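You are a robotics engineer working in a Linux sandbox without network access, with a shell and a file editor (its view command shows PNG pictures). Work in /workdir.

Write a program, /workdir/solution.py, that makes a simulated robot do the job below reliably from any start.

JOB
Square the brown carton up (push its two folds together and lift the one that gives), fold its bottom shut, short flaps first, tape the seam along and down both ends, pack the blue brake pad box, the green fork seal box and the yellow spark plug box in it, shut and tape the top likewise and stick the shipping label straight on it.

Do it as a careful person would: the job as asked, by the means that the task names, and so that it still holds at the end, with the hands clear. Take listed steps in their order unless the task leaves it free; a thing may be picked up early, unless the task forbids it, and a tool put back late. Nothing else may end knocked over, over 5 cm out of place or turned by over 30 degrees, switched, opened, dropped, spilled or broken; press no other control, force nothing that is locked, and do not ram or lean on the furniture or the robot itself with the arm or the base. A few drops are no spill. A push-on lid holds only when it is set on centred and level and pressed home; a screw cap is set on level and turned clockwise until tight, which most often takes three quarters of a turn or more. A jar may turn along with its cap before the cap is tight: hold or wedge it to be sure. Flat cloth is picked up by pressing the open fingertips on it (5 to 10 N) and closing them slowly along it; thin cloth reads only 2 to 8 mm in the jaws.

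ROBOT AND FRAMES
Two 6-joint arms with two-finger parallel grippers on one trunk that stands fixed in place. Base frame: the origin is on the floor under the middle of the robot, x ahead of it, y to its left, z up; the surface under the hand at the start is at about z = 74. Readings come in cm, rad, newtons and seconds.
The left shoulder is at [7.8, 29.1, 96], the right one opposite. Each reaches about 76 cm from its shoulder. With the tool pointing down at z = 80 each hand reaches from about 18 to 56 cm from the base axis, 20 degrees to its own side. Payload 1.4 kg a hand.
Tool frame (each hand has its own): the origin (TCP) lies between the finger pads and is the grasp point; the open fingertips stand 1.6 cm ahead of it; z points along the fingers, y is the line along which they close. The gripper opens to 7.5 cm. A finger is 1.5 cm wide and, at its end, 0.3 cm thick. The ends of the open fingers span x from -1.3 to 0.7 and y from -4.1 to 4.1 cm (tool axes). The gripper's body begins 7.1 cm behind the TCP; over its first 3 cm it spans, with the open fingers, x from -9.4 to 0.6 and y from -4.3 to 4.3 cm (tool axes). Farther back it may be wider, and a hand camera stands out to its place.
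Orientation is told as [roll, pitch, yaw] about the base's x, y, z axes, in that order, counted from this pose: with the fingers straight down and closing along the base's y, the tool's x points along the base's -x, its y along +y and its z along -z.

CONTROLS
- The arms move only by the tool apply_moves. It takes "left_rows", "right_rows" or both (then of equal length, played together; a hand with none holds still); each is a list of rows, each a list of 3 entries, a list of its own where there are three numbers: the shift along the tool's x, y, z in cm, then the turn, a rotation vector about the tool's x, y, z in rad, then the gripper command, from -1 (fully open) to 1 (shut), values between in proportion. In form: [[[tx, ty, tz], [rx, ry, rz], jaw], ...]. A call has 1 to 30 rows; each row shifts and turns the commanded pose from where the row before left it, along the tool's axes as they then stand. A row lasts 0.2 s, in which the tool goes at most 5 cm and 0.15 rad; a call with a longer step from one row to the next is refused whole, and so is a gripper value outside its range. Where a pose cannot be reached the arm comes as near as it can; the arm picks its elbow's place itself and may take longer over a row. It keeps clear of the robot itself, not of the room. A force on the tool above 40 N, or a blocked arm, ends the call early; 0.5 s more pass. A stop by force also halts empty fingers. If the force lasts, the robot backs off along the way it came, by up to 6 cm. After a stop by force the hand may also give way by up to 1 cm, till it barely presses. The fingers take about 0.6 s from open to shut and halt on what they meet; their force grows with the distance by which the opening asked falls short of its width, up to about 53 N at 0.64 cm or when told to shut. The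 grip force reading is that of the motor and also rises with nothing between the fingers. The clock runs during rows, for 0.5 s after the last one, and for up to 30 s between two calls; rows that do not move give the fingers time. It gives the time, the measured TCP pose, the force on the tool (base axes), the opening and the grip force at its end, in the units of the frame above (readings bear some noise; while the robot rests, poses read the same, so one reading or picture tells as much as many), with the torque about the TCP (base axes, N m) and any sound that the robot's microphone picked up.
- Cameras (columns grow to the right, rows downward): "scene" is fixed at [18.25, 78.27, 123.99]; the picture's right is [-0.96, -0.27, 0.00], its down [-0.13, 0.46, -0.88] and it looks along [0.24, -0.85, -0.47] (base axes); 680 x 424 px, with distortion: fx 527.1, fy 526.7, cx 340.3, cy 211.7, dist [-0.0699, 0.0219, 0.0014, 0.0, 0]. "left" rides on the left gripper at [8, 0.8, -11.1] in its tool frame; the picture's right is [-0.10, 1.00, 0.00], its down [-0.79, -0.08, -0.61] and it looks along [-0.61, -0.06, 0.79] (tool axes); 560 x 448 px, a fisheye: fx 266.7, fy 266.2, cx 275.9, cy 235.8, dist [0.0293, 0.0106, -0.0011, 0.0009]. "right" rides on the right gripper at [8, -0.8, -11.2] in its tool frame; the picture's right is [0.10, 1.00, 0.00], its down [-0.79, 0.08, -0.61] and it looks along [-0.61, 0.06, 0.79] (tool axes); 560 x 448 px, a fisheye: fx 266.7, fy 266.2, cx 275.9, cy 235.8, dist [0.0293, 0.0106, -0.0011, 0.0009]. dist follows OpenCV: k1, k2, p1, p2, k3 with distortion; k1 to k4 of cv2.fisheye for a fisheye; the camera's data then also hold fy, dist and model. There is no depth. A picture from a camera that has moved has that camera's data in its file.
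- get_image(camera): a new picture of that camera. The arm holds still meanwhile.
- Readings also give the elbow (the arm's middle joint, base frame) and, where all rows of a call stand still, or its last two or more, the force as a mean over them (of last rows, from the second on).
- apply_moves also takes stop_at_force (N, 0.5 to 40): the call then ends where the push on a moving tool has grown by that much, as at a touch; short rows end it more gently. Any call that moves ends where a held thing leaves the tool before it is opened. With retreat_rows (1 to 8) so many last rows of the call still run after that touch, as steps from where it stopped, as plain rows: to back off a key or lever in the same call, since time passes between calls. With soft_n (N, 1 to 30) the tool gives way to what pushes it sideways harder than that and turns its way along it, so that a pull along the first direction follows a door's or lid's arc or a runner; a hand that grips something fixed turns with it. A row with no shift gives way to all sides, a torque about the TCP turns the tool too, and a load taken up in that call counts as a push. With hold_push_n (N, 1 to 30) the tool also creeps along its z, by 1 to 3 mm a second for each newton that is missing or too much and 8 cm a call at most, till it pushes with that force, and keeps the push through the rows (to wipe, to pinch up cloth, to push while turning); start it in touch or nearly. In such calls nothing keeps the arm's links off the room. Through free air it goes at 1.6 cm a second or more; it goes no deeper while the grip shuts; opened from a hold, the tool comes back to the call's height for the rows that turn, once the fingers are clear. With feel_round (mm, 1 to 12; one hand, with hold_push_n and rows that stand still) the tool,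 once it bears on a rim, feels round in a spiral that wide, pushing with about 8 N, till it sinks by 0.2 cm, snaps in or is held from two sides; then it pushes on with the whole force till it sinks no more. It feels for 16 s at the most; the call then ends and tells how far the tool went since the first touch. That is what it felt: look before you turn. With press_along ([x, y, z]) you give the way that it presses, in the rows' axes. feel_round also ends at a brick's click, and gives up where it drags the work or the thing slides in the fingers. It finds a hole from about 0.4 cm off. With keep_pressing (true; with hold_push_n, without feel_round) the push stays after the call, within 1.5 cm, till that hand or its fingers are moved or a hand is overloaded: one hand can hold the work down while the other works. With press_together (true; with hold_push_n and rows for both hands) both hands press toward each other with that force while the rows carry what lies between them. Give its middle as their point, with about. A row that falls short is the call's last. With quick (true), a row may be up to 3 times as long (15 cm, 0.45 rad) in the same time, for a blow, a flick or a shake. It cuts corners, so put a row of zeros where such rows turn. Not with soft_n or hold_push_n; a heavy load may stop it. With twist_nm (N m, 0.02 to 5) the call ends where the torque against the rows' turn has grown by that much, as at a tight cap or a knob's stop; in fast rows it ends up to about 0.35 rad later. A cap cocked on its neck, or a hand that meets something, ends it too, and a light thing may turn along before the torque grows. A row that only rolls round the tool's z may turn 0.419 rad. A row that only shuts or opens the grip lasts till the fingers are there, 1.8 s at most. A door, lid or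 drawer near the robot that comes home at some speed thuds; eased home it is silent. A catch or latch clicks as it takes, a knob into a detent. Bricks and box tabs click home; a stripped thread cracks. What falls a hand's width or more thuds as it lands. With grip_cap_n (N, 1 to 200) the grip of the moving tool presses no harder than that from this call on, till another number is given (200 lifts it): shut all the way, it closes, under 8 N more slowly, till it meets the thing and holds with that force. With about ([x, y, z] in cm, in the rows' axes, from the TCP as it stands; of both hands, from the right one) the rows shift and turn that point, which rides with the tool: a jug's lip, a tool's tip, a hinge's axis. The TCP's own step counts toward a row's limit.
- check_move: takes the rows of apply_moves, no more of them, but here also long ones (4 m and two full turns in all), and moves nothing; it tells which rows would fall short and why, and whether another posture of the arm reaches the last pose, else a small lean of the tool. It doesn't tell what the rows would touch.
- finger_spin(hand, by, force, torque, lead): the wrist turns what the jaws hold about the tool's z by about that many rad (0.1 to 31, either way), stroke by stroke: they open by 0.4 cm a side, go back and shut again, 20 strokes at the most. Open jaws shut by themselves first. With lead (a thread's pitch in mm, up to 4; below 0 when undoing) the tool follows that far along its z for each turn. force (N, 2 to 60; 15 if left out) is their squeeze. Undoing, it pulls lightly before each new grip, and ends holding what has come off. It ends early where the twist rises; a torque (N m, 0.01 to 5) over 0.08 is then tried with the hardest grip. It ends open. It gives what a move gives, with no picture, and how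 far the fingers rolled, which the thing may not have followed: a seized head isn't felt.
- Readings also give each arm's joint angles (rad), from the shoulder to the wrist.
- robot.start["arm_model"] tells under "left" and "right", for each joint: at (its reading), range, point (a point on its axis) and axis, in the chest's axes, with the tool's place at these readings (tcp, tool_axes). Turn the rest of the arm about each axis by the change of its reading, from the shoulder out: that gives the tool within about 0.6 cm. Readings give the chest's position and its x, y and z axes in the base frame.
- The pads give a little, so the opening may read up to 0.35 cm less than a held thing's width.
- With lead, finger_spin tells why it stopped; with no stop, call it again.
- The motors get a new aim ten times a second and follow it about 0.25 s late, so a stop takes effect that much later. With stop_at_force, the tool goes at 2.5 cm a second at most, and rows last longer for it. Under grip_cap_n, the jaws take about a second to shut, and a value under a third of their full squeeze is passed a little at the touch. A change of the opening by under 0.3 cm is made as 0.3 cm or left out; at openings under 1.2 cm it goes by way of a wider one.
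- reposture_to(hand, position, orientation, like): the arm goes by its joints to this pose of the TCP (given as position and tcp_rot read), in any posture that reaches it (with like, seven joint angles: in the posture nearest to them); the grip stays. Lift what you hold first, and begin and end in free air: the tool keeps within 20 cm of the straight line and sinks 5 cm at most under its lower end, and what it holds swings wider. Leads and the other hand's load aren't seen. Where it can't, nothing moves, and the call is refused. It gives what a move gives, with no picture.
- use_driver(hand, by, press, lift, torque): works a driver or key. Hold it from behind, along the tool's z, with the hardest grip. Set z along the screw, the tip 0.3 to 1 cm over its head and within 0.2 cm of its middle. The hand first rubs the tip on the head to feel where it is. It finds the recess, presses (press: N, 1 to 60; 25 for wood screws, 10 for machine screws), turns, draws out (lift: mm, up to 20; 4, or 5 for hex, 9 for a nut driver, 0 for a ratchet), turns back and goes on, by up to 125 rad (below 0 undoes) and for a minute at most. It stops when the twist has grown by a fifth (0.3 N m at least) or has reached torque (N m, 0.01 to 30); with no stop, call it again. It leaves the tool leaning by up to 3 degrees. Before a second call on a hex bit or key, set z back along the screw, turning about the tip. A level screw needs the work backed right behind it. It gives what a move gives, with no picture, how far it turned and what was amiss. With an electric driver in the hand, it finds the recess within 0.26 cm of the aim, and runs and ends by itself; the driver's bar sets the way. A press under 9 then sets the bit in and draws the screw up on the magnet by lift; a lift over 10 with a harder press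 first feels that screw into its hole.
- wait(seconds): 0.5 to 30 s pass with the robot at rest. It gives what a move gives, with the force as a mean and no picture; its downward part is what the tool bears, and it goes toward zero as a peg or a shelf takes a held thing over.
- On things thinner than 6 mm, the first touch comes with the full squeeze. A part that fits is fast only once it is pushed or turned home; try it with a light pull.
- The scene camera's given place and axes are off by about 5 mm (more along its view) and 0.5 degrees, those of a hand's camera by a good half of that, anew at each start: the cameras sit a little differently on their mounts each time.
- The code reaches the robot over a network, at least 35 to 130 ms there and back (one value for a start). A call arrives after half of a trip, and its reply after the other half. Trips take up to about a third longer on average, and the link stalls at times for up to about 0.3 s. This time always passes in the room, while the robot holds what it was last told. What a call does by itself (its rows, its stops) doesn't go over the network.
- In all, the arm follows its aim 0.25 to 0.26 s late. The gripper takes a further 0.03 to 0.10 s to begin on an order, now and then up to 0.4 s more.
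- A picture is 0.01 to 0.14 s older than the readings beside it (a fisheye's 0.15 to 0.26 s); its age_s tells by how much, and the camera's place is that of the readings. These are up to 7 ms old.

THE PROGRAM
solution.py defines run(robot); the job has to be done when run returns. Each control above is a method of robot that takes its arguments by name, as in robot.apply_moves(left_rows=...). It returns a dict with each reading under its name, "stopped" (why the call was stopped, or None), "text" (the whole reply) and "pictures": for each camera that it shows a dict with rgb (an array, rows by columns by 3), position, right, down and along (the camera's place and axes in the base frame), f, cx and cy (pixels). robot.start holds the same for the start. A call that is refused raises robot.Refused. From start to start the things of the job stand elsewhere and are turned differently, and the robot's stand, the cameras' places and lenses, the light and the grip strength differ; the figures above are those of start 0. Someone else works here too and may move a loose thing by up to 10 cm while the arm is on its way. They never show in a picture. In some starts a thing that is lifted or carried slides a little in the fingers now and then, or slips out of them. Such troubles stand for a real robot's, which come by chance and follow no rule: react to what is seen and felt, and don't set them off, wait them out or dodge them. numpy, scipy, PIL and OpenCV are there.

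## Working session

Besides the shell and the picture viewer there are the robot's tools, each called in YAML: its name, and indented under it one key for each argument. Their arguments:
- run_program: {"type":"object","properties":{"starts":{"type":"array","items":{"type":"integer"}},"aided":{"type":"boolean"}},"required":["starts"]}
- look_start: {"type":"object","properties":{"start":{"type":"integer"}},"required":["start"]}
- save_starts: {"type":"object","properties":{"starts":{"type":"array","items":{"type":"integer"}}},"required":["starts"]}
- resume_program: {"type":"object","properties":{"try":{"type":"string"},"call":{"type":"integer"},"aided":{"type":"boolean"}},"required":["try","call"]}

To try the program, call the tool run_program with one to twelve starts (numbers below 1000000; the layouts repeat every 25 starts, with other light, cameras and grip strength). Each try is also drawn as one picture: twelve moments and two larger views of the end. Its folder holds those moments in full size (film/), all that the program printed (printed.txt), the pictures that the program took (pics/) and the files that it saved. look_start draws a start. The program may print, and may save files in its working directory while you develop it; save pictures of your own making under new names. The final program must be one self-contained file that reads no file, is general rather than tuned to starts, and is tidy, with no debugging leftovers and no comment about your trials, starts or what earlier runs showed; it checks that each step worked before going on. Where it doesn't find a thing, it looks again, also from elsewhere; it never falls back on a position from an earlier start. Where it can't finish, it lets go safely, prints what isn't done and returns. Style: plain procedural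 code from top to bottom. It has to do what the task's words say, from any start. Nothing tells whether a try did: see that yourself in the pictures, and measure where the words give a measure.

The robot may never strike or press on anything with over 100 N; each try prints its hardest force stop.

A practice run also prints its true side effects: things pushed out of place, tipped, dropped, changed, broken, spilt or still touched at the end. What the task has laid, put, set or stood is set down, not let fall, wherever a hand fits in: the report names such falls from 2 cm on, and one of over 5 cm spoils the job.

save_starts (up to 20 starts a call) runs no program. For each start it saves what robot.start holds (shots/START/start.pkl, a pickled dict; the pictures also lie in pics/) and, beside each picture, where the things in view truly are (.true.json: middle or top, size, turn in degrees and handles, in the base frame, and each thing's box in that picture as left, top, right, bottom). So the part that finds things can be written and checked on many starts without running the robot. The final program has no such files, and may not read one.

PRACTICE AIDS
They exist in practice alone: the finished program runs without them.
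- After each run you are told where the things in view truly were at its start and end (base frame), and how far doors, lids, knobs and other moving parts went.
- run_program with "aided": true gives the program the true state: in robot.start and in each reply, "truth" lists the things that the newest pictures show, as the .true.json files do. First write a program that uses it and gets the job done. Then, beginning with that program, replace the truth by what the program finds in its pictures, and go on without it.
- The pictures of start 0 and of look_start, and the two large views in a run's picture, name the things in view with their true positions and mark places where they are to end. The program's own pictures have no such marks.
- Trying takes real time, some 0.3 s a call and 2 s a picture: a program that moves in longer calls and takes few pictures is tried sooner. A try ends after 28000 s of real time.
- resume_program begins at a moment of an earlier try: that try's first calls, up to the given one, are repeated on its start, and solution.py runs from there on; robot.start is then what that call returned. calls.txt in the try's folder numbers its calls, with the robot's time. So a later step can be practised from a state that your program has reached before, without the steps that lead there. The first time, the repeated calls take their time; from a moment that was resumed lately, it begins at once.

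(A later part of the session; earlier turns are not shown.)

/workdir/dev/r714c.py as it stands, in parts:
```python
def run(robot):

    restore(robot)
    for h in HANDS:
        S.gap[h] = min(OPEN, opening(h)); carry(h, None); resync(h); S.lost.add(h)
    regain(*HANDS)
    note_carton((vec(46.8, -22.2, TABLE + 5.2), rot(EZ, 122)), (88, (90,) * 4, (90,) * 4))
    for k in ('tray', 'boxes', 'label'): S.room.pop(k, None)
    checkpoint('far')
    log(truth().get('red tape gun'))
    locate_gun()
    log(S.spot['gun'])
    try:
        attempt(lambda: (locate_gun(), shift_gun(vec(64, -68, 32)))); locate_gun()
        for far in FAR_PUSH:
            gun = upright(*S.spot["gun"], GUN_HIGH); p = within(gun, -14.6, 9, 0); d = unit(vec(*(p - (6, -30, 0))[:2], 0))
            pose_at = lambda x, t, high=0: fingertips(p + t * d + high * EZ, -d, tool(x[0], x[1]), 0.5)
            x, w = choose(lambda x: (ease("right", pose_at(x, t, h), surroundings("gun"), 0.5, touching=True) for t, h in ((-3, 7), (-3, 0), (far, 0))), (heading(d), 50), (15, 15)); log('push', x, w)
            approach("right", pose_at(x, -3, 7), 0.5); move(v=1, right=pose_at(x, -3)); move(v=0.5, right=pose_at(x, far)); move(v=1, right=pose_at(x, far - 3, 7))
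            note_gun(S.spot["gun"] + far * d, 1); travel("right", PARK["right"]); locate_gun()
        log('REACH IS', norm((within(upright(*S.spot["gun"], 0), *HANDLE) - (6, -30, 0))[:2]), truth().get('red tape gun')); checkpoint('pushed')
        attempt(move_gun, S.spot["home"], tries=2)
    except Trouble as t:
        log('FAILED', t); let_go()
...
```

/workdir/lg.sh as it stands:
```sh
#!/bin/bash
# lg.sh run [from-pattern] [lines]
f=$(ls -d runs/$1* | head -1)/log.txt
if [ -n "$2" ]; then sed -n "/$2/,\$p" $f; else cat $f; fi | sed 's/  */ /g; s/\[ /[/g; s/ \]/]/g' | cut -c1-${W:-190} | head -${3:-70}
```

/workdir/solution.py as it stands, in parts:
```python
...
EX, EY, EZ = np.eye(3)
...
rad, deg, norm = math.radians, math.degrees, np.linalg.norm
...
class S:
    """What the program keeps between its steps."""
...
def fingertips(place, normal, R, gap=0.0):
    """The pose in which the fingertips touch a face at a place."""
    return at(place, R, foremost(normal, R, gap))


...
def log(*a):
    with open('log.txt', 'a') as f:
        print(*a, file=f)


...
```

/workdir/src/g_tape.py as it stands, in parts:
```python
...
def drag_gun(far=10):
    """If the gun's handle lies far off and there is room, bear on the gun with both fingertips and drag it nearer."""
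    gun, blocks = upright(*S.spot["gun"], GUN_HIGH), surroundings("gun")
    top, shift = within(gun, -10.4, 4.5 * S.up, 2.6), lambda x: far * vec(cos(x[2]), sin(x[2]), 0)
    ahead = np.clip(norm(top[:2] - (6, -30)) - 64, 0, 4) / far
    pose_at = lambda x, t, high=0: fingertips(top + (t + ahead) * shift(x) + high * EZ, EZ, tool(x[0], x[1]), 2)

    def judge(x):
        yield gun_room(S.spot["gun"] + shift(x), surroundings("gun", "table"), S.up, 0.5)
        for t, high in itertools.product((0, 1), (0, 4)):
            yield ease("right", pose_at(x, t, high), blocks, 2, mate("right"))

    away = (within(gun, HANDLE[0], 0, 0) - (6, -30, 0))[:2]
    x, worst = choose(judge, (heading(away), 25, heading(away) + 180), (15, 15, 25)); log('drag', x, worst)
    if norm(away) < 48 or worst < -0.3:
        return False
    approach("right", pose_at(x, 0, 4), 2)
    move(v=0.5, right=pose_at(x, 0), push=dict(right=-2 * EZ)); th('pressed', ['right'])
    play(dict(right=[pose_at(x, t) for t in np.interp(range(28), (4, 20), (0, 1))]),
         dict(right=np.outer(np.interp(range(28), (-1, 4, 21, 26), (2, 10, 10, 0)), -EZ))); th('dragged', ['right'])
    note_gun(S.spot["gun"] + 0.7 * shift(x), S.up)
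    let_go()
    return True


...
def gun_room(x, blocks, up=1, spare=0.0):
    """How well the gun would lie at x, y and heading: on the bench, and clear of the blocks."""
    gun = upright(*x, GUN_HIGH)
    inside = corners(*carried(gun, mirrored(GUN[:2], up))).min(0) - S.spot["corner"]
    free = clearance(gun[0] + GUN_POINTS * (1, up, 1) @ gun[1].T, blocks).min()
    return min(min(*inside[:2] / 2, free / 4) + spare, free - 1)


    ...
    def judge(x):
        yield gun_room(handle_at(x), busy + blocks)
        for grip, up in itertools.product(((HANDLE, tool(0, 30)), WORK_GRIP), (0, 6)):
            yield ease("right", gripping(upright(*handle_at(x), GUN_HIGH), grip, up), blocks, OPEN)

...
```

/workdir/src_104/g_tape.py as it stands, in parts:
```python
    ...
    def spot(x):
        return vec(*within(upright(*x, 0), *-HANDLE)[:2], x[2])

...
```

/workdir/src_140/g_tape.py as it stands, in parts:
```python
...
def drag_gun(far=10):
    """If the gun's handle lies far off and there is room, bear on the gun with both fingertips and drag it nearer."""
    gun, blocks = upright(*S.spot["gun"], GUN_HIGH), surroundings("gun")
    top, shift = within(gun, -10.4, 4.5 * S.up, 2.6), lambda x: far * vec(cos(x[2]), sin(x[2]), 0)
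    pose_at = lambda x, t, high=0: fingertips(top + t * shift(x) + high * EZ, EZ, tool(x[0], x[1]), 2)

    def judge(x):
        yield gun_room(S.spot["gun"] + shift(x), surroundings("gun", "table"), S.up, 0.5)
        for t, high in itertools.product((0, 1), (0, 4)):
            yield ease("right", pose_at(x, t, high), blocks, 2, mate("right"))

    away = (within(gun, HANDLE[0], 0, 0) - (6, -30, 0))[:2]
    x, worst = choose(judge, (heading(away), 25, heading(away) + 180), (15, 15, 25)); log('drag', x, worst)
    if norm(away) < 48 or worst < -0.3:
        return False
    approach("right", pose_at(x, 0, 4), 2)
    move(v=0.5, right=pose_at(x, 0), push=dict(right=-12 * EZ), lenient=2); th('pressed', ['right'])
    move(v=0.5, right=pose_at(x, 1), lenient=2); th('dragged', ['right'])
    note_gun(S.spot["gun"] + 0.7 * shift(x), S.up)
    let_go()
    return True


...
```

```bash
cd /workdir && ls runs/155_start714/pics | tail -30 | tr '\n' ' '; grep -n "^GUN" -A3 src/d_find.py | cut -c1-220 | head -24; grep -n "def fingertips" -A8 src/*.py | cut -c1-200; diff src_144/g_tape.py src/g_tape.py | cut -c1-200
```

```text
1158_right.json 1158_right.png 1161_right.json 1161_right.png 1164_right.json 1164_right.png 1181_right.json 1181_right.png 1192_right.json 1192_right.png 1195_right.json 1195_right.png 1203_right.json 1203_right.png 1214_right.json 1214_right.png 1222_right.json 1222_right.png 1235_right.json 1235_right.png 1244_right.json 1244_right.png 1255_right.json 1255_right.png 1264_right.json 1264_right.png 1275_right.json 1275_right.png 1278_right.json 1278_right.png 6:GUN = [block((-15.7, -5.1), (0.6, 11.1), (-2.9, 2.9)), block((-6, 1.2), (-1.2, 3.5), (-2.9, 2.9)), block((-29.4, -15), (1.9, 4.5), (-1.6, 1.6))]
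7-HUB, GUN_HIGH = vec(-10.4, 5.85, 2.4), TABLE + 2.9
8:GUN_RED = [block((-29.3, -16.7), (2.15, 4.25), (-1.35, 1.35))] + [(HUB, rot(EZ, a), vec(3.7, 0.72, 0.05)) for a in np.arange(0, 180, 22.5)]
9-PLATE = block((-17.7, -5), (1, 7), (2.6, 2.9))
10-# Each box's hue, sizes and weight.
11-BOXES = {"blue": (133, vec(9.5, 5.0, 2.8), 1.7), "green": (-151, vec(7.5, 5.6, 2.6), 0.8), "yellow": (-85, vec(9.0, 2.6, 2.6), 0.6)}
src/c_plan.py:259:def fingertips(place, normal, R, gap=0.0):
src/c_plan.py-260-    """The pose in which the fingertips touch a face at a place."""
src/c_plan.py-261-    return at(place, R, foremost(normal, R, gap))
128,129c128,130
<     move(v=0.5, right=pose_at(x, 0), push=dict(right=-12 * EZ), lenient=2); th('pressed', ['right'])
<     move(v=0.5, right=pose_at(x, 1), lenient=2); th('dragged', ['right'])
---
>     move(v=0.5, right=pose_at(x, 0), push=dict(right=-2 * EZ)); th('pressed', ['right'])
>     play(dict(right=[pose_at(x, t) for t in np.interp(range(28), (4, 20), (0, 1))]),
>          dict(right=np.outer(np.interp(range(28), (-1, 4, 21, 26), (2, 10, 10, 0)), -EZ))); th('dragged', ['right'])
143c144
<     """Carry the gun to the first of these places for which a grip serves; if none serves well, drag it nearer instead."""
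---
>     """Carry the gun to the first of these places for which a grip serves; if none serves well, or only leaning far, drag it nearer instead."""
151c152
<     if worst < 0.3 and drag_gun():
---
>     if (worst < 0.3 or abs(p[2]) > 32) and drag_gun():
```

View /workdir/runs/155_start714/film.png

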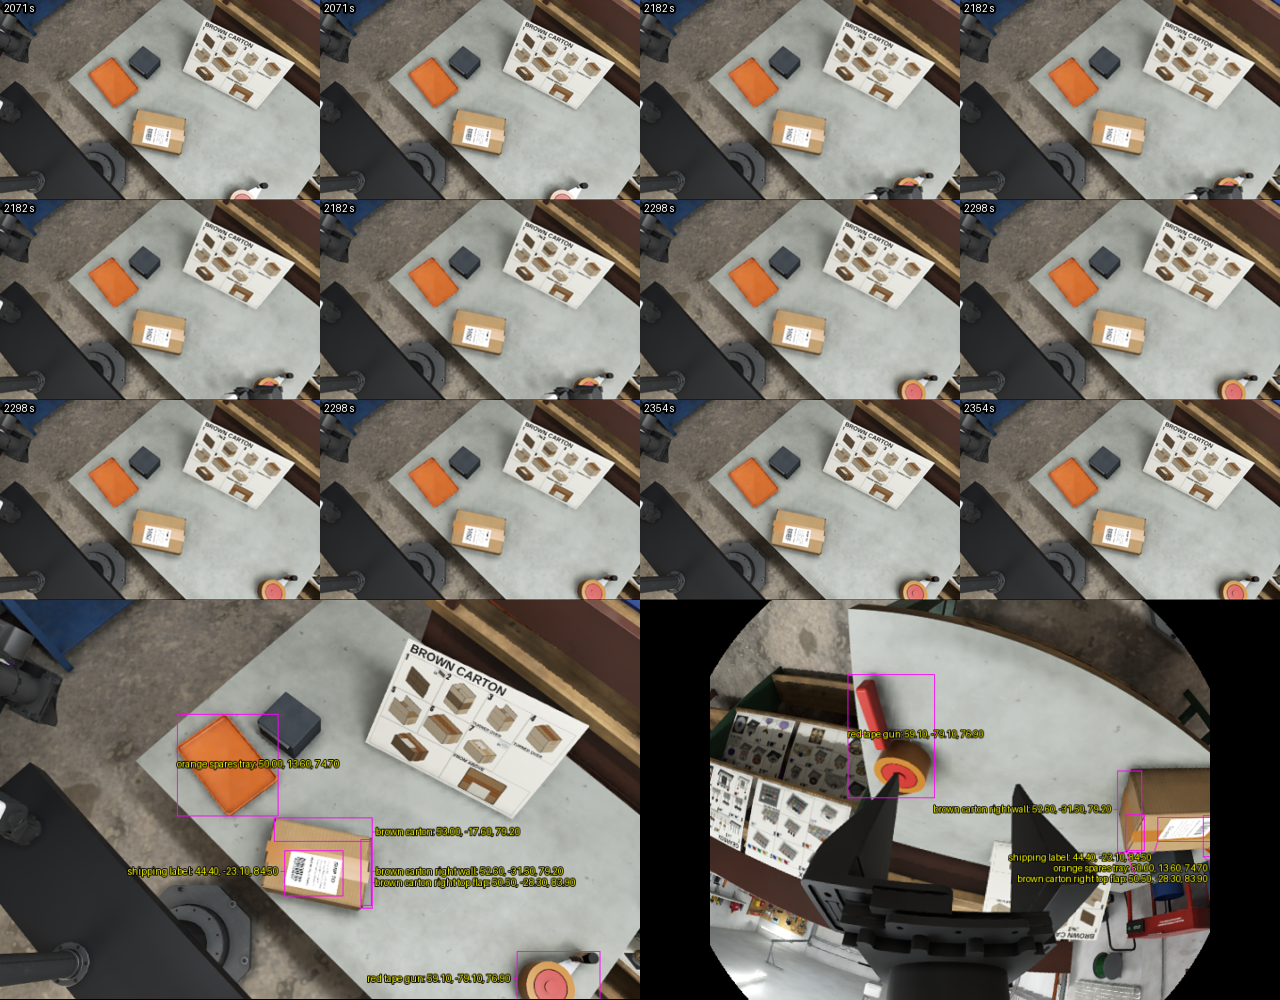

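```bash
cd /workdir && python3 - <<'E'
s=open('src/g_tape.py').read()
s=s.replace("""    ahead = np.clip(norm(top[:2] - (6, -30)) - 64, 0, 4) / far
""","")
s=s.replace("fingertips(top + (t + ahead) * shift(x) + high * EZ","fingertips(top + t * shift(x) + high * EZ")
open('src/g_tape.py','w').write(s)
E
grep -n "ahead" src/g_tape.py; sed -i 's/attempt(move_gun, S.spot\["home"\], tries=2)/attempt(move_gun, S.spot["home"], tries=1)/' dev/r714c.py; ./mk.sh -c runs/146_start714/ck_ready.pkl dev/r714c.py && grep -c "top + t \* shift" solution.py
```

```text
resume at call 96
1
```

resume_program:
  try: "145_start714"
  call: 1083
  aided: true

```text
start 714: the program ran to its end; ended at 2255 s after 76 calls; force stops 0; side effects: none; picture: runs/156_start714/film.png
truly, at the start (base frame, cm): brown carton middle [52.3, -20.9, 74.2], turned -93.0 degrees; blue brake pad box middle [51.0, 21.0, 75.8], turned -7.0 degrees; brown carton inside top [47.9, -20.7, 81.8], turned -93.0 degrees; green fork seal box middle [48.8, 6.3, 75.7], turned -8.0 degrees; yellow spark plug box middle [50.4, 13.5, 75.7], turned -6.0 degrees; shipping label middle [65.0, 8.0, 81.5], turned -86.0 degrees; brown carton left bottom flap middle [44.0, -16.9, 74.8], turned to 0.0 degrees (shut 90.0, open 0.0); brown carton front bottom flap middle [43.4, -20.4, 74.2], turned to 0.0 degrees (shut 90.0, open 0.0); brown carton left wall middle [52.5, -17.4, 74.8], turned to 2.0 degrees (shut 90.0, open 0.0); brown carton back bottom flap middle [42.6, -35.4, 75.1], turned to 0.0 degrees (shut 90.0, open 0.0); brown carton back wall middle [51.5, -35.9, 75.1], turned to 178.0 degrees (shut 90.0, open 0.0); brown carton left top flap middle [61.0, -17.8, 74.8], turned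 to 0.0 degrees (shut 90.0, open 0.0); brown carton front top flap middle [61.2, -21.4, 74.2], turned to 0.0 degrees (shut 90.0, open 0.0); brown carton back top flap middle [60.4, -36.3, 75.1], turned to 0.0 degrees (shut 90.0, open 0.0); orange spares tray middle [50.0, 13.6, 74.7], turned -97.0 degrees
truly, at the end (base frame, cm): brown carton middle [53.0, -17.6, 79.2], turned -58.0 degrees; shipping label middle [44.4, -23.1, 84.5], turned -147.0 degrees; red tape gun middle [59.2, -76.1, 76.9], turned 14.0 degrees; orange spares tray middle [50.0, 13.6, 74.7], turned -97.0 degrees; brown carton right wall middle [52.6, -31.5, 79.2], turned to 87.4 degrees (shut 90.0, open 0.0)
truly, parts that move: brown carton left bottom flap turns from 90 (shut) to 0 (open) degrees: 0 at the start, 0 to 0 on the way, 0 at the end; brown carton front bottom flap turns from 90 (shut) to 0 (open) degrees: 0 at the start, 0 to 90 on the way, 90 at the end; brown carton left wall turns from 90 (shut) to 0 (open) degrees: 2 at the start, 2 to 87.4 on the way, 87.4 at the end; brown carton back bottom flap turns from 90 (shut) to 0 (open) degrees: 0 at the start, 0 to 90 on the way, 90 at the end; brown carton back wall turns from 90 (shut) to 0 (open) degrees: 178 at the start, 92.6 to 178 on the way, 92.6 at the end; brown carton left top flap turns from 90 (shut) to 0 (open) degrees: 0 at the start, 0 to 90 on the way, 90 at the end; brown carton front top flap turns from 90 (shut) to 0 (open) degrees: 0 at the start, 0 to 90.2 on the way, 90.2 at the end; brown carton back top flap turns from 90 (shut) to 0 (open) degrees: 0 at the start, 0 to 90.3 on the way, 90.3 at the end
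```

```bash
cd /workdir && W=170 ./lg.sh 156 "^REACH" 30 | sed 's/\[53.0.*rw=87//'
```

```text
REACH IS 67.80827492029883 {'name': 'red tape gun', 'centre': [59.0, -75.1, 76.9], 'size': [30.7, 12.5, 5.8], 'yaw': 16.0, 'tilt': 0, 'foot_top_z': [74.0, 79.8], 'handles
checkpoint pushed call 133
== move_gun
gun 1 [73.58 -75.78 15.43] 0.6 0.76 0.96
take 0 [46.97 0.91 -35.96] 0.8692961335934987
drag [-41.7 64.55 134.43] 0.9734612274045465
pressed#139  R[62.5 -74.6 80.2] e[-0.1 -0.1 -0.] F[-1 0 4] g2.0 d4.6/5
dragged#140  R[54.9 -66.8 79.1] e[-0.7 0.5 -1.1] F[0 0 -1] g2.0 d2.8/4
gun 1 [73.36 -75.8 15.86] 0.66 0.92 0.96
take 0 [47.41 0.49 -35.85] 0.8034046316448518
drag [-41.16 64.27 134.6] 1.0
pressed#149  R[62.4 -74.6 80.2] e[-0. -0.1 -0.] F[-2 2 3] g2.0 d4.6/5
dragged#150  R[54.7 -66.9 79.1] e[-0.7 0.5 -1.2] F[-1 0 -1] g2.0 d2.8/4
gun 1 [73.51 -76.21 15.44] 0.69 0.9 0.96
take 0 [47.13 1.34 -36.22] 0.8448049761013104
drag [-43.22 64.9 132.01] 0.9130060165827937
pressed#157  R[62.5 -74.8 80.2] e[0. 0.1 -0.] F[-1 1 4] g2.0 d4.5/5
dragged#158  R[55.1 -67. 79.1] e[-0.8 0.4 -1.2] F[0 0 -2] g2.0 d2.9/4
gun 1 [73.55 -76.89 14.37] 0.68 0.93 0.96
take 0 [47.76 0.93 -36.] 0.7539694922743839
drag [-44.1 65.49 133.95] 0.8136883761782769
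pressed#166  R[62.7 -75.2 80.2] e[0. 0.1 -0.] F[-2 1 4] g2.0 d4.5/5
dragged#167  R[55. -67.7 79.1] e[-0.7 0.4 -1.2] F[-1 0 -1] g2.0 d2.9/4
gun 1 [73.62 -77.34 13.85] 0.66 0.86 0.96
TROUBLE the tape gun does not lie where it is wanted
FAILED the tape gun does not lie where it is wanted
```

```bash
cd /workdir && cp src_144/g_tape.py src/g_tape.py && python3 - <<'E'
s=open('src/g_tape.py').read()
a="""    ahead = np.clip(norm(top[:2] - (6, -30)) - 64, 0, 4) / far
"""
assert a in s
s=s.replace(a,"")
s=s.replace("fingertips(top + (t + ahead) * shift(x) + high * EZ","fingertips(top + t * shift(x) + high * EZ")
a="""    def judge(x):
        yield gun_room(S.spot["gun"] + shift(x)"""
assert a in s
s=s.replace(a,"""    def judge(x):
        yield (42 - x[1]) / 10
        yield gun_room(S.spot["gun"] + shift(x)""")
open('src/g_tape.py','w').write(s)
E
diff src_144/g_tape.py src/g_tape.py; for f in src/*.py; do cmp -s $f src_144/$(basename $f) || echo "differs: $f"; done; python3 final.py; wc -l solution.py; python3 -m pyflakes solution.py 2>&1 | head; grep -c "log(" solution.py; cp solution.py final_157.py
```

```text
115,116c115
<     ahead = np.clip(norm(top[:2] - (6, -30)) - 64, 0, 4) / far
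<     pose_at = lambda x, t, high=0: fingertips(top + (t + ahead) * shift(x) + high * EZ, EZ, tool(x[0], x[1]), 2)
---
>     pose_at = lambda x, t, high=0: fingertips(top + t * shift(x) + high * EZ, EZ, tool(x[0], x[1]), 2)
118a118
>         yield (42 - x[1]) / 10
differs: src/c_plan.py
differs: src/g_tape.py
undefined []
unused ['lost', 'trim', 'heard', 'cmd', 'aim', 'thing', 'lag']
twice []
S {'last': 12, 'grip': 21, 'up': 14, 'heard': 6, 'cal': 20, 'robot': 6, 'aim': 24, 'push': 18, 'white': 4, 'eye': 2, 'place': 38, 'shape': 43, 'room': 34, 'spot': 53, 'thing': 18, 'lag': 8, 'trim': 7, 'cmd': 6, 'held': 5, 'load': 6, 'gap': 5, 'size': 6, 'lost': 4}
semicolons []
2531 lines; longest [152, 152, 153, 154, 159, 159, 159, 160, 160, 162, 162, 165] over 140: 28
2530 solution.py
python3.13: No module named pyflakes
1
```

```bash
cd /workdir && grep -n "log(" solution.py | cut -c1-160; grep -n -E "truth|th\(|checkpoint|open\(|pickle" solution.py | grep -v -E "length\(|width\(|depth\(|path\(|with\(|smooth\(|both\(" | cut -c1-140 | head; sed -n 1,25p solution.py | cut -c1-170
```

```text
803:    tint = np.log((rgb[..., [0, 2]] + 10) / (rgb[..., [1]] + 10))
1582:def carry_open(end):
"""Square up a carton, fold and tape its bottom, pack three boxes in it, fold and tape its top, and label it.

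The arms are soft and their readings are off, so the program first calibrates arms and cameras on the flat carton, and aims each joint
past its friction and load. Things are found by fitting block models to the pictures. Each step chooses its hand poses by a search
for room, checks its result by sight, touch or sound, and begins afresh where it has gone wrong. JOB, at the end, lists the steps.
"""
import contextlib
import functools
import itertools
import math
import re

import cv2
import numpy as np
from scipy.spatial.distance import cdist
from scipy.spatial.transform import Rotation

HANDS = ("left", "right")
EX, EY, EZ = np.eye(3)
DOWN = np.diag([-1.0, 1.0, -1.0])
rad, deg, norm = math.radians, math.degrees, np.linalg.norm


class Trouble(Exception):
    """A step cannot be done."""
```

run_program:
  starts: [724,725,726,727,728,729,730,731,732,733,734,735]
  aided: false

```text
start 724: the program ran to its end; ended at 2138 s after 1136 calls; force stops 0; side effects: none; picture: runs/157_start724/film.png
truly, at the start (base frame, cm): brown carton middle [43.0, -12.0, 74.2], turned -90.0 degrees; blue brake pad box middle [34.2, 21.2, 75.8], turned 4.0 degrees; brown carton inside top [38.5, -12.0, 81.8], turned -90.0 degrees; green fork seal box middle [35.0, 6.3, 75.7], turned 3.0 degrees; yellow spark plug box middle [35.2, 13.7, 75.7], turned 6.0 degrees; shipping label middle [54.3, 16.4, 81.5], turned -62.0 degrees; orange spares tray middle [34.8, 13.7, 74.7], turned -86.0 degrees; brown carton left bottom flap middle [34.5, -8.5, 74.8], turned to 0.0 degrees (shut 90.0, open 0.0); brown carton front bottom flap middle [34.1, -12.0, 74.2], turned to 0.0 degrees (shut 90.0, open 0.0); brown carton left wall middle [43.0, -8.5, 74.8], turned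 to 2.0 degrees (shut 90.0, open 0.0); brown carton back bottom flap middle [34.1, -27.0, 75.1], turned to 0.0 degrees (shut 90.0, open 0.0); label feeder middle [56.6, 17.7, 77.7], turned -62.0 degrees; brown carton back wall middle [43.0, -27.0, 75.1], turned to 178.0 degrees (shut 90.0, open 0.0); brown carton left top flap middle [51.5, -8.5, 74.8], turned to 0.0 degrees (shut 90.0, open 0.0); brown carton front top flap middle [51.9, -12.0, 74.2], turned to 0.0 degrees (shut 90.0, open 0.0); brown carton back top flap middle [51.9, -27.0, 75.1], turned to 0.0 degrees (shut 90.0, open 0.0)
truly, at the end (base frame, cm): brown carton middle [51.1, -18.0, 79.2], turned -60.0 degrees; shipping label middle [42.6, -23.2, 84.5], turned -149.0 degrees; brown carton back top flap middle [41.5, -24.4, 84.3], turned to 90.3 degrees (shut 90.0, open 0.0); brown carton back wall middle [38.2, -26.3, 79.2], turned to 92.6 degrees (shut 90.0, open 0.0); brown carton right top flap middle [48.3, -28.6, 83.9], turned to 90.1 degrees (shut 90.0, open 0.0); red tape gun middle [45.3, -50.6, 76.9], turned 3.0 degrees; brown carton right wall middle [50.3, -31.8, 79.2], turned to 87.4 degrees (shut 90.0, open 0.0); orange spares tray middle [34.8, 13.7, 74.7], turned -86.0 degrees; brown carton left top flap middle [41.1, -15.7, 83.9], turned to 90.4 degrees (shut 90.0, open 0.0); brown carton front top flap middle [47.8, -19.9, 84.3], turned to 90.2 degrees (shut 90.0, open 0.0); brown carton left wall middle [39.0, -12.5, 79.2], turned to 87.4 degrees (shut 90.0, open 0.0); label feeder middle [56.6, 17.7, 77.7], turned -62.0 degrees
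truly, parts that move: brown carton left bottom flap turns from 90 (shut) to 0 (open) degrees: 0 at the start, -0.1 to 156.7 on the way, 89.7 at the end; brown carton front bottom flap turns from 90 (shut) to 0 (open) degrees: 0 at the start, -1.5 to 90.4 on the way, 90 at the end; brown carton left wall turns from 90 (shut) to 0 (open) degrees: 2 at the start, 2 to 135 on the way, 87.4 at the end; brown carton back bottom flap turns from 90 (shut) to 0 (open) degrees: 0 at the start, -1.5 to 90.3 on the way, 90 at the end; brown carton back wall turns from 90 (shut) to 0 (open) degrees: 178 at the start, 45 to 178 on the way, 92.6 at the end; brown carton left top flap turns from 90 (shut) to 0 (open) degrees: 0 at the start, 0 to 149.5 on the way, 90.4 at the end; brown carton front top flap turns from 90 (shut) to 0 (open) degrees: 0 at the start, 0 to 90.3 on the way, 90.2 at the end; brown carton back top flap turns from 90 (shut) to 0 (open) degrees: 0 at the start, -1.3 to 90.4 on the way, 90.3 at the end

start 725: the program ran to its end; ended at 2107 s after 1078 calls; force stops 0; side effects: none; picture: runs/157_start725/film.png
truly, at the start (base frame, cm): brown carton middle [43.0, -7.0, 74.2], turned -90.0 degrees; blue brake pad box middle [37.5, 28.9, 75.8], turned 10.0 degrees; brown carton inside top [38.5, -7.0, 81.8], turned -90.0 degrees; green fork seal box middle [39.8, 14.1, 75.7], turned 9.0 degrees; yellow spark plug box middle [39.2, 21.5, 75.7], turned 11.0 degrees; shipping label middle [54.8, 21.4, 81.5], turned -84.0 degrees; brown carton left bottom flap middle [34.5, -3.5, 74.8], turned to 0.0 degrees (shut 90.0, open 0.0); orange spares tray middle [38.8, 21.5, 74.7], turned -80.0 degrees; brown carton front bottom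 flap middle [34.1, -7.0, 74.2], turned to 0.0 degrees (shut 90.0, open 0.0); brown carton left wall middle [43.0, -3.5, 74.8], turned to 2.0 degrees (shut 90.0, open 0.0); brown carton back bottom flap middle [34.1, -22.0, 75.1], turned to 0.0 degrees (shut 90.0, open 0.0); brown carton right bottom flap middle [34.5, -25.5, 74.4], turned to -0.0 degrees (shut 90.0, open 0.0); brown carton back wall middle [43.0, -22.0, 75.1], turned to 178.0 degrees (shut 90.0, open 0.0); label feeder middle [57.3, 21.7, 77.7], turned -84.0 degrees; brown carton left top flap middle [51.5, -3.5, 74.8], turned to 0.0 degrees (shut 90.0, open 0.0); brown carton front top flap middle [51.9, -7.0, 74.2], turned to 0.0 degrees (shut 90.0, open 0.0)
truly, at the end (base frame, cm): brown carton middle [52.7, -17.9, 79.2], turned -59.0 degrees; shipping label middle [44.2, -23.3, 84.5], turned -149.0 degrees; brown carton back top flap middle [43.1, -24.4, 84.3], turned to 90.3 degrees (shut 90.0, open 0.0); brown carton back wall middle [39.8, -26.3, 79.2], turned to 92.6 degrees (shut 90.0, open 0.0); red tape gun middle [43.1, -50.4, 76.9], turned -13.0 degrees; brown carton right top flap middle [49.9, -28.5, 83.9], turned to 90.1 degrees (shut 90.0, open 0.0); orange spares tray middle [38.8, 21.5, 74.7], turned -80.0 degrees; brown carton right wall middle [52.0, -31.7, 79.2], turned to 87.4 degrees (shut 90.0, open 0.0); brown carton left top flap middle [42.6, -15.7, 83.9], turned to 90.4 degrees (shut 90.0, open 0.0); brown carton back bottom flap middle [43.1, -24.4, 74.2], turned to 90.0 degrees (shut 90.0, open 0.0); brown carton front top flap middle [49.4, -19.8, 84.3], turned to 90.2 degrees (shut 90.0, open 0.0); brown carton left wall middle [40.5, -12.5, 79.2], turned to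 87.4 degrees (shut 90.0, open 0.0); label feeder middle [57.3, 21.7, 77.7], turned -84.0 degrees
truly, parts that move: brown carton left bottom flap turns from 90 (shut) to 0 (open) degrees: 0 at the start, 0 to 156.6 on the way, 89.7 at the end; brown carton front bottom flap turns from 90 (shut) to 0 (open) degrees: 0 at the start, -1.9 to 90.5 on the way, 90 at the end; brown carton left wall turns from 90 (shut) to 0 (open) degrees: 2 at the start, 2 to 135 on the way, 87.4 at the end; brown carton back bottom flap turns from 90 (shut) to 0 (open) degrees: 0 at the start, -1.6 to 90.4 on the way, 90 at the end; brown carton right bottom flap turns from 90 (shut) to 0 (open) degrees: -0 at the start, -0 to 157.7 on the way, 89.7 at the end; brown carton back wall turns from 90 (shut) to 0 (open) degrees: 178 at the start, 45 to 178 on the way, 92.6 at the end; brown carton left top flap turns from 90 (shut) to 0 (open) degrees: 0 at the start, 0 to 149.3 on the way, 90.4 at the end; brown carton front top flap turns from 90 (shut) to 0 (open) degrees: 0 at the start, 0 to 90.3 on the way, 90.2 at the end

start 726: the program ran to its end; ended at 491 s after 261 calls; force stops 0; side effects: none; picture: runs/157_start726/film.png
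truly, at the start (base frame, cm): brown carton middle [48.0, -12.0, 74.2], turned -90.0 degrees; blue brake pad box middle [46.6, 25.2, 75.8], turned -9.0 degrees; brown carton inside top [43.5, -12.0, 81.8], turned -90.0 degrees; green fork seal box middle [43.9, 10.5, 75.7], turned -10.0 degrees; yellow spark plug box middle [45.8, 17.7, 75.7], turned -8.0 degrees; shipping label middle [59.9, 13.0, 81.5], turned -90.0 degrees; brown carton left bottom flap middle [39.5, -8.5, 74.8], turned to 0.0 degrees (shut 90.0, open 0.0); brown carton front bottom flap middle [39.1, -12.0, 74.2], turned to 0.0 degrees (shut 90.0, open 0.0); orange spares tray middle [45.4, 17.8, 74.7], turned -99.0 degrees; brown carton left wall middle [48.0, -8.5, 74.8], turned to 2.0 degrees (shut 90.0, open 0.0); brown carton back bottom flap middle [39.1, -27.0, 75.1], turned to 0.0 degrees (shut 90.0, open 0.0); brown carton right bottom flap middle [39.5, -30.5, 74.4], turned to -0.0 degrees (shut 90.0, open 0.0); brown carton back wall middle [48.0, -27.0, 75.1], turned to 178.0 degrees (shut 90.0, open 0.0); brown carton left top flap middle [56.5, -8.5, 74.8], turned to 0.0 degrees (shut 90.0, open 0.0); brown carton front top flap middle [56.9, -12.0, 74.2], turned to 0.0 degrees (shut 90.0, open 0.0); label feeder middle [62.5, 13.0, 77.7], turned -90.0 degrees
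truly, at the end (base frame, cm): brown carton middle [40.2, -11.4, 74.2], turned -53.0 degrees; blue brake pad box middle [46.6, 25.2, 75.8], turned -9.0 degrees; brown carton inside top [36.6, -14.0, 81.8], turned -53.0 degrees; green fork seal box middle [43.9, 10.5, 75.7], turned -10.0 degrees; yellow spark plug box middle [45.8, 17.7, 75.7], turned -8.0 degrees; shipping label middle [59.9, 13.0, 81.5], turned -90.0 degrees; brown carton back bottom flap middle [35.9, -20.5, 88.7], turned to 0.1 degrees (shut 90.0, open 0.0); brown carton right bottom flap middle [41.4, -27.3, 81.4], turned to 1.2 degrees (shut 90.0, open 0.0); brown carton back wall middle [43.1, -15.2, 88.8], turned to 108.8 degrees (shut 90.0, open 0.0); brown carton right wall middle [48.3, -22.3, 81.4], turned to 71.2 degrees (shut 90.0, open 0.0); orange spares tray middle [45.4, 17.8, 74.7], turned -99.0 degrees; brown carton front bottom flap middle [33.1, -16.7, 74.2], turned to 0.9 degrees (shut 90.0, open 0.0); brown carton left bottom flap middle [28.1, -9.4, 81.5], turned to -0.0 degrees (shut 90.0, open 0.0); red tape gun middle [53.9, -53.7, 76.9], turned -21.0 degrees; brown carton back top flap middle [50.2, -9.9, 88.7], turned to 1.0 degrees (shut 90.0, open 0.0); brown carton right top flap middle [55.1, -17.2, 81.4], turned to -0.0 degrees (shut 90.0, open 0.0)
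truly, parts that move: brown carton left bottom flap turns from 90 (shut) to 0 (open) degrees: 0 at the start, 0 to 0 on the way, -0 at the end; brown carton front bottom flap turns from 90 (shut) to 0 (open) degrees: 0 at the start, 0 to 0.9 on the way, 0.9 at the end; brown carton left wall turns from 90 (shut) to 0 (open) degrees: 2 at the start, 2 to 133 on the way, 71.2 at the end; brown carton back bottom flap turns from 90 (shut) to 0 (open) degrees: 0 at the start, 0 to 0.1 on the way, 0.1 at the end; brown carton right bottom flap turns from 90 (shut) to 0 (open) degrees: -0 at the start, -0 to 1.2 on the way, 1.2 at the end; brown carton back wall turns from 90 (shut) to 0 (open) degrees: 178 at the start, 47 to 178 on the way, 108.8 at the end; brown carton left top flap turns from 90 (shut) to 0 (open) degrees: 0 at the start, 0 to 0 on the way, -0 at the end; brown carton front top flap turns from 90 (shut) to 0 (open) degrees: 0 at the start, 0 to 1.2 on the way, 1.2 at the end
Stopped, as there is no room to clamp the carton. Not done: stand it on its top, fold its bottom shut, tape its bottom, turn it upright, pack the blue box, pack the green box, pack the yellow box, fold its top shut, tape its top, stick the label on

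start 727: the program ran to its end; ended at 2437 s after 1233 calls; force stops 0; side effects: none; picture: runs/157_start727/film.png
truly, at the start (base frame, cm): brown carton middle [52.4, -21.5, 74.2], turned -89.0 degrees; blue brake pad box middle [45.4, 11.7, 75.8], turned 9.0 degrees; brown carton inside top [47.9, -21.6, 81.8], turned -89.0 degrees; green fork seal box middle [47.5, -3.1, 75.7], turned 8.0 degrees; yellow spark plug box middle [47.0, 4.3, 75.7], turned 11.0 degrees; shipping label middle [63.3, -2.6, 81.5], turned -87.0 degrees; brown carton back bottom flap middle [43.7, -36.7, 75.1], turned to 0.0 degrees (shut 90.0, open 0.0); brown carton front bottom flap middle [43.5, -21.7, 74.2], turned to 0.0 degrees (shut 90.0, open 0.0); brown carton left bottom flap middle [43.8, -18.2, 74.8], turned to 0.0 degrees (shut 90.0, open 0.0); brown carton right bottom flap middle [44.2, -40.2, 74.4], turned to -0.0 degrees (shut 90.0, open 0.0); brown carton back wall middle [52.6, -36.5, 75.1], turned to 178.0 degrees (shut 90.0, open 0.0); brown carton left wall middle [52.3, -18.0, 74.8], turned to 2.0 degrees (shut 90.0, open 0.0); brown carton right wall middle [52.7, -40.0, 74.4], turned to 2.0 degrees (shut 90.0, open 0.0); brown carton back top flap middle [61.5, -36.3, 75.1], turned to 0.0 degrees (shut 90.0, open 0.0); brown carton front top flap middle [61.2, -21.4, 74.2], turned to 0.0 degrees (shut 90.0, open 0.0); brown carton left top flap middle [60.8, -17.9, 74.8], turned to 0.0 degrees (shut 90.0, open 0.0)
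truly, at the end (base frame, cm): brown carton middle [51.7, -19.7, 79.2], turned -51.0 degrees; shipping label middle [43.8, -26.6, 84.5], turned -140.0 degrees; brown carton back top flap middle [43.1, -27.5, 84.3], turned to 90.3 degrees (shut 90.0, open 0.0); brown carton back wall middle [40.2, -29.9, 79.2], turned to 92.6 degrees (shut 90.0, open 0.0); brown carton right top flap middle [50.4, -30.6, 83.9], turned to 90.1 degrees (shut 90.0, open 0.0); brown carton left top flap middle [41.4, -19.0, 83.9], turned to 90.4 degrees (shut 90.0, open 0.0); brown carton front top flap middle [48.7, -22.1, 84.3], turned to 90.2 degrees (shut 90.0, open 0.0); brown carton back bottom flap middle [43.1, -27.5, 74.2], turned to 90.0 degrees (shut 90.0, open 0.0); brown carton right wall middle [53.0, -33.5, 79.2], turned to 87.4 degrees (shut 90.0, open 0.0); brown carton left wall middle [38.8, -16.2, 79.2], turned to 87.4 degrees (shut 90.0, open 0.0); brown carton left bottom flap middle [41.4, -19.0, 74.5], turned to 89.7 degrees (shut 90.0, open 0.0); red tape gun middle [55.7, -55.7, 76.9], turned -9.0 degrees
truly, parts that move: brown carton back bottom flap turns from 90 (shut) to 0 (open) degrees: 0 at the start, -0.9 to 90.4 on the way, 90 at the end; brown carton front bottom flap turns from 90 (shut) to 0 (open) degrees: 0 at the start, -1 to 90.3 on the way, 90 at the end; brown carton left bottom flap turns from 90 (shut) to 0 (open) degrees: 0 at the start, -0.1 to 153.4 on the way, 89.7 at the end; brown carton right bottom flap turns from 90 (shut) to 0 (open) degrees: -0 at the start, -2 to 154.9 on the way, 89.7 at the end; brown carton back wall turns from 90 (shut) to 0 (open) degrees: 178 at the start, 46.6 to 178 on the way, 92.6 at the end; brown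 carton left wall turns from 90 (shut) to 0 (open) degrees: 2 at the start, 2 to 133.4 on the way, 87.4 at the end; brown carton right wall turns from 90 (shut) to 0 (open) degrees: 2 at the start, 2 to 133.4 on the way, 87.4 at the end; brown carton back top flap turns from 90 (shut) to 0 (open) degrees: 0 at the start, -0.7 to 90.4 on the way, 90.3 at the end

start 728: the program ran to its end; ended at 2199 s after 1113 calls; force stops 0; side effects: none; picture: runs/157_start728/film.png
truly, at the start (base frame, cm): brown carton middle [53.0, -15.6, 74.2], turned -90.0 degrees; blue brake pad box middle [49.1, 7.1, 75.8], turned -176.0 degrees; brown carton inside top [48.6, -15.5, 81.8], turned -90.0 degrees; green fork seal box middle [48.4, 22.0, 75.7], turned -177.0 degrees; yellow spark plug box middle [48.2, 14.6, 75.7], turned -175.0 degrees; shipping label middle [64.0, 10.8, 81.5], turned -106.0 degrees; brown carton left bottom flap middle [44.5, -12.0, 74.8], turned to 0.0 degrees (shut 90.0, open 0.0); brown carton front bottom flap middle [44.1, -15.5, 74.2], turned to 0.0 degrees (shut 90.0, open 0.0); brown carton back bottom flap middle [44.1, -30.5, 75.1], turned to 0.0 degrees (shut 90.0, open 0.0); brown carton left wall middle [53.0, -12.0, 74.8], turned to 2.0 degrees (shut 90.0, open 0.0); brown carton right bottom flap middle [44.5, -34.0, 74.4], turned to -0.0 degrees (shut 90.0, open 0.0); brown carton back wall middle [53.0, -30.5, 75.1], turned to 178.0 degrees (shut 90.0, open 0.0); brown carton right wall middle [53.0, -34.1, 74.4], turned to 2.0 degrees (shut 90.0, open 0.0); brown carton left top flap middle [61.5, -12.1, 74.8], turned to 0.0 degrees (shut 90.0, open 0.0); brown carton front top flap middle [61.9, -15.6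, 74.2], turned to 0.0 degrees (shut 90.0, open 0.0); brown carton back top flap middle [61.8, -30.6, 75.1], turned to 0.0 degrees (shut 90.0, open 0.0)
truly, at the end (base frame, cm): brown carton middle [53.3, -18.2, 79.2], turned -59.0 degrees; shipping label middle [44.5, -23.2, 84.5], turned -149.0 degrees; brown carton back top flap middle [43.6, -24.5, 84.3], turned to 90.3 degrees (shut 90.0, open 0.0); brown carton back wall middle [40.3, -26.4, 79.2], turned to 91.9 degrees (shut 90.0, open 0.0); brown carton right top flap middle [50.5, -28.7, 83.9], turned to 90.1 degrees (shut 90.0, open 0.0); brown carton right wall middle [52.5, -31.9, 79.2], turned to 88.1 degrees (shut 90.0, open 0.0); brown carton left top flap middle [43.2, -15.9, 83.9], turned to 90.4 degrees (shut 90.0, open 0.0); brown carton back bottom flap middle [43.6, -24.5, 74.2], turned to 90.0 degrees (shut 90.0, open 0.0); brown carton front top flap middle [50.0, -20.1, 84.3], turned to 90.2 degrees (shut 90.0, open 0.0); red tape gun middle [51.7, -57.8, 76.9], turned 17.0 degrees; orange spares tray middle [48.6, 14.6, 74.7], turned 94.0 degrees; brown carton left wall middle [41.1, -12.7, 79.2], turned to 88.1 degrees (shut 90.0, open 0.0)
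truly, parts that move: brown carton left bottom flap turns from 90 (shut) to 0 (open) degrees: 0 at the start, -0.3 to 156.5 on the way, 89.7 at the end; brown carton front bottom flap turns from 90 (shut) to 0 (open) degrees: 0 at the start, -2 to 90.4 on the way, 90 at the end; brown carton back bottom flap turns from 90 (shut) to 0 (open) degrees: 0 at the start, -1.2 to 90.4 on the way, 90 at the end; brown carton left wall turns from 90 (shut) to 0 (open) degrees: 2 at the start, 2 to 135 on the way, 88.1 at the end; brown carton right bottom flap turns from 90 (shut) to 0 (open) degrees: -0 at the start, -0.4 to 153.7 on the way, 89.7 at the end; brown carton back wall turns from 90 (shut) to 0 (open) degrees: 178 at the start, 45 to 178 on the way, 91.9 at the end; brown carton right wall turns from 90 (shut) to 0 (open) degrees: 2 at the start, 2 to 135 on the way, 88.1 at the end; brown carton left top flap turns from 90 (shut) to 0 (open) degrees: 0 at the start, 0 to 149.5 on the way, 90.4 at the end

start 729: the program ran to its end; ended at 2263 s after 1153 calls; force stops 0; side effects: none; picture: runs/157_start729/film.png
truly, at the start (base frame, cm): brown carton middle [53.0, -22.0, 74.2], turned -90.0 degrees; blue brake pad box middle [54.3, 11.0, 75.8], turned -93.0 degrees; brown carton inside top [48.5, -22.0, 81.8], turned -90.0 degrees; green fork seal box middle [39.4, 12.0, 75.7], turned -94.0 degrees; yellow spark plug box middle [46.8, 11.0, 75.7], turned -91.0 degrees; shipping label middle [64.4, -3.4, 81.5], turned -88.0 degrees; brown carton left bottom flap middle [44.5, -18.5, 74.8], turned to 0.0 degrees (shut 90.0, open 0.0); brown carton front bottom flap middle [44.1, -22.0, 74.2], turned to 0.0 degrees (shut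 90.0, open 0.0); brown carton left wall middle [53.0, -18.5, 74.8], turned to 2.0 degrees (shut 90.0, open 0.0); brown carton back bottom flap middle [44.1, -37.0, 75.1], turned to 0.0 degrees (shut 90.0, open 0.0); brown carton right bottom flap middle [44.5, -40.5, 74.4], turned to -0.0 degrees (shut 90.0, open 0.0); brown carton left top flap middle [61.5, -18.5, 74.8], turned to 0.0 degrees (shut 90.0, open 0.0); brown carton back wall middle [53.0, -37.0, 75.1], turned to 178.0 degrees (shut 90.0, open 0.0); brown carton front top flap middle [61.9, -22.0, 74.2], turned to 0.0 degrees (shut 90.0, open 0.0); brown carton right wall middle [53.0, -40.5, 74.4], turned to 2.0 degrees (shut 90.0, open 0.0); orange spares tray middle [46.8, 11.4, 74.7], turned 177.0 degrees
truly, at the end (base frame, cm): brown carton middle [54.0, -17.9, 79.2], turned -60.0 degrees; shipping label middle [44.8, -23.5, 84.5], turned -150.0 degrees; brown carton back top flap middle [44.3, -24.3, 84.3], turned to 90.3 degrees (shut 90.0, open 0.0); brown carton back wall middle [41.0, -26.2, 79.2], turned to 92.6 degrees (shut 90.0, open 0.0); brown carton right top flap middle [51.1, -28.5, 83.9], turned to 90.0 degrees (shut 90.0, open 0.0); brown carton right wall middle [53.1, -31.7, 79.2], turned to 87.4 degrees (shut 90.0, open 0.0); brown carton left top flap middle [43.9, -15.6, 83.9], turned to 90.2 degrees (shut 90.0, open 0.0); brown carton back bottom flap middle [44.3, -24.3, 74.2], turned to 90.0 degrees (shut 90.0, open 0.0); brown carton front top flap middle [50.7, -19.9, 84.3], turned to 90.2 degrees (shut 90.0, open 0.0); brown carton left wall middle [41.8, -12.4, 79.2], turned to 87.4 degrees (shut 90.0, open 0.0); orange spares tray middle [46.8, 11.4, 74.7], turned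 177.0 degrees; red tape gun middle [57.1, -63.4, 76.9], turned -8.0 degrees
truly, parts that move: brown carton left bottom flap turns from 90 (shut) to 0 (open) degrees: 0 at the start, -0.3 to 157.3 on the way, 89.7 at the end; brown carton front bottom flap turns from 90 (shut) to 0 (open) degrees: 0 at the start, -2.1 to 90.5 on the way, 90 at the end; brown carton left wall turns from 90 (shut) to 0 (open) degrees: 2 at the start, 2 to 133 on the way, 87.4 at the end; brown carton back bottom flap turns from 90 (shut) to 0 (open) degrees: 0 at the start, -1.5 to 90.4 on the way, 90 at the end; brown carton right bottom flap turns from 90 (shut) to 0 (open) degrees: -0 at the start, -0 to 155.3 on the way, 89.7 at the end; brown carton left top flap turns from 90 (shut) to 0 (open) degrees: 0 at the start, 0 to 149.3 on the way, 90.2 at the end; brown carton back wall turns from 90 (shut) to 0 (open) degrees: 178 at the start, 47 to 178 on the way, 92.6 at the end; brown carton front top flap turns from 90 (shut) to 0 (open) degrees: 0 at the start, 0 to 90.3 on the way, 90.2 at the end

start 730: the program ran to its end; ended at 2081 s after 1085 calls; force stops 0; side effects: none; picture: runs/157_start730/film.png
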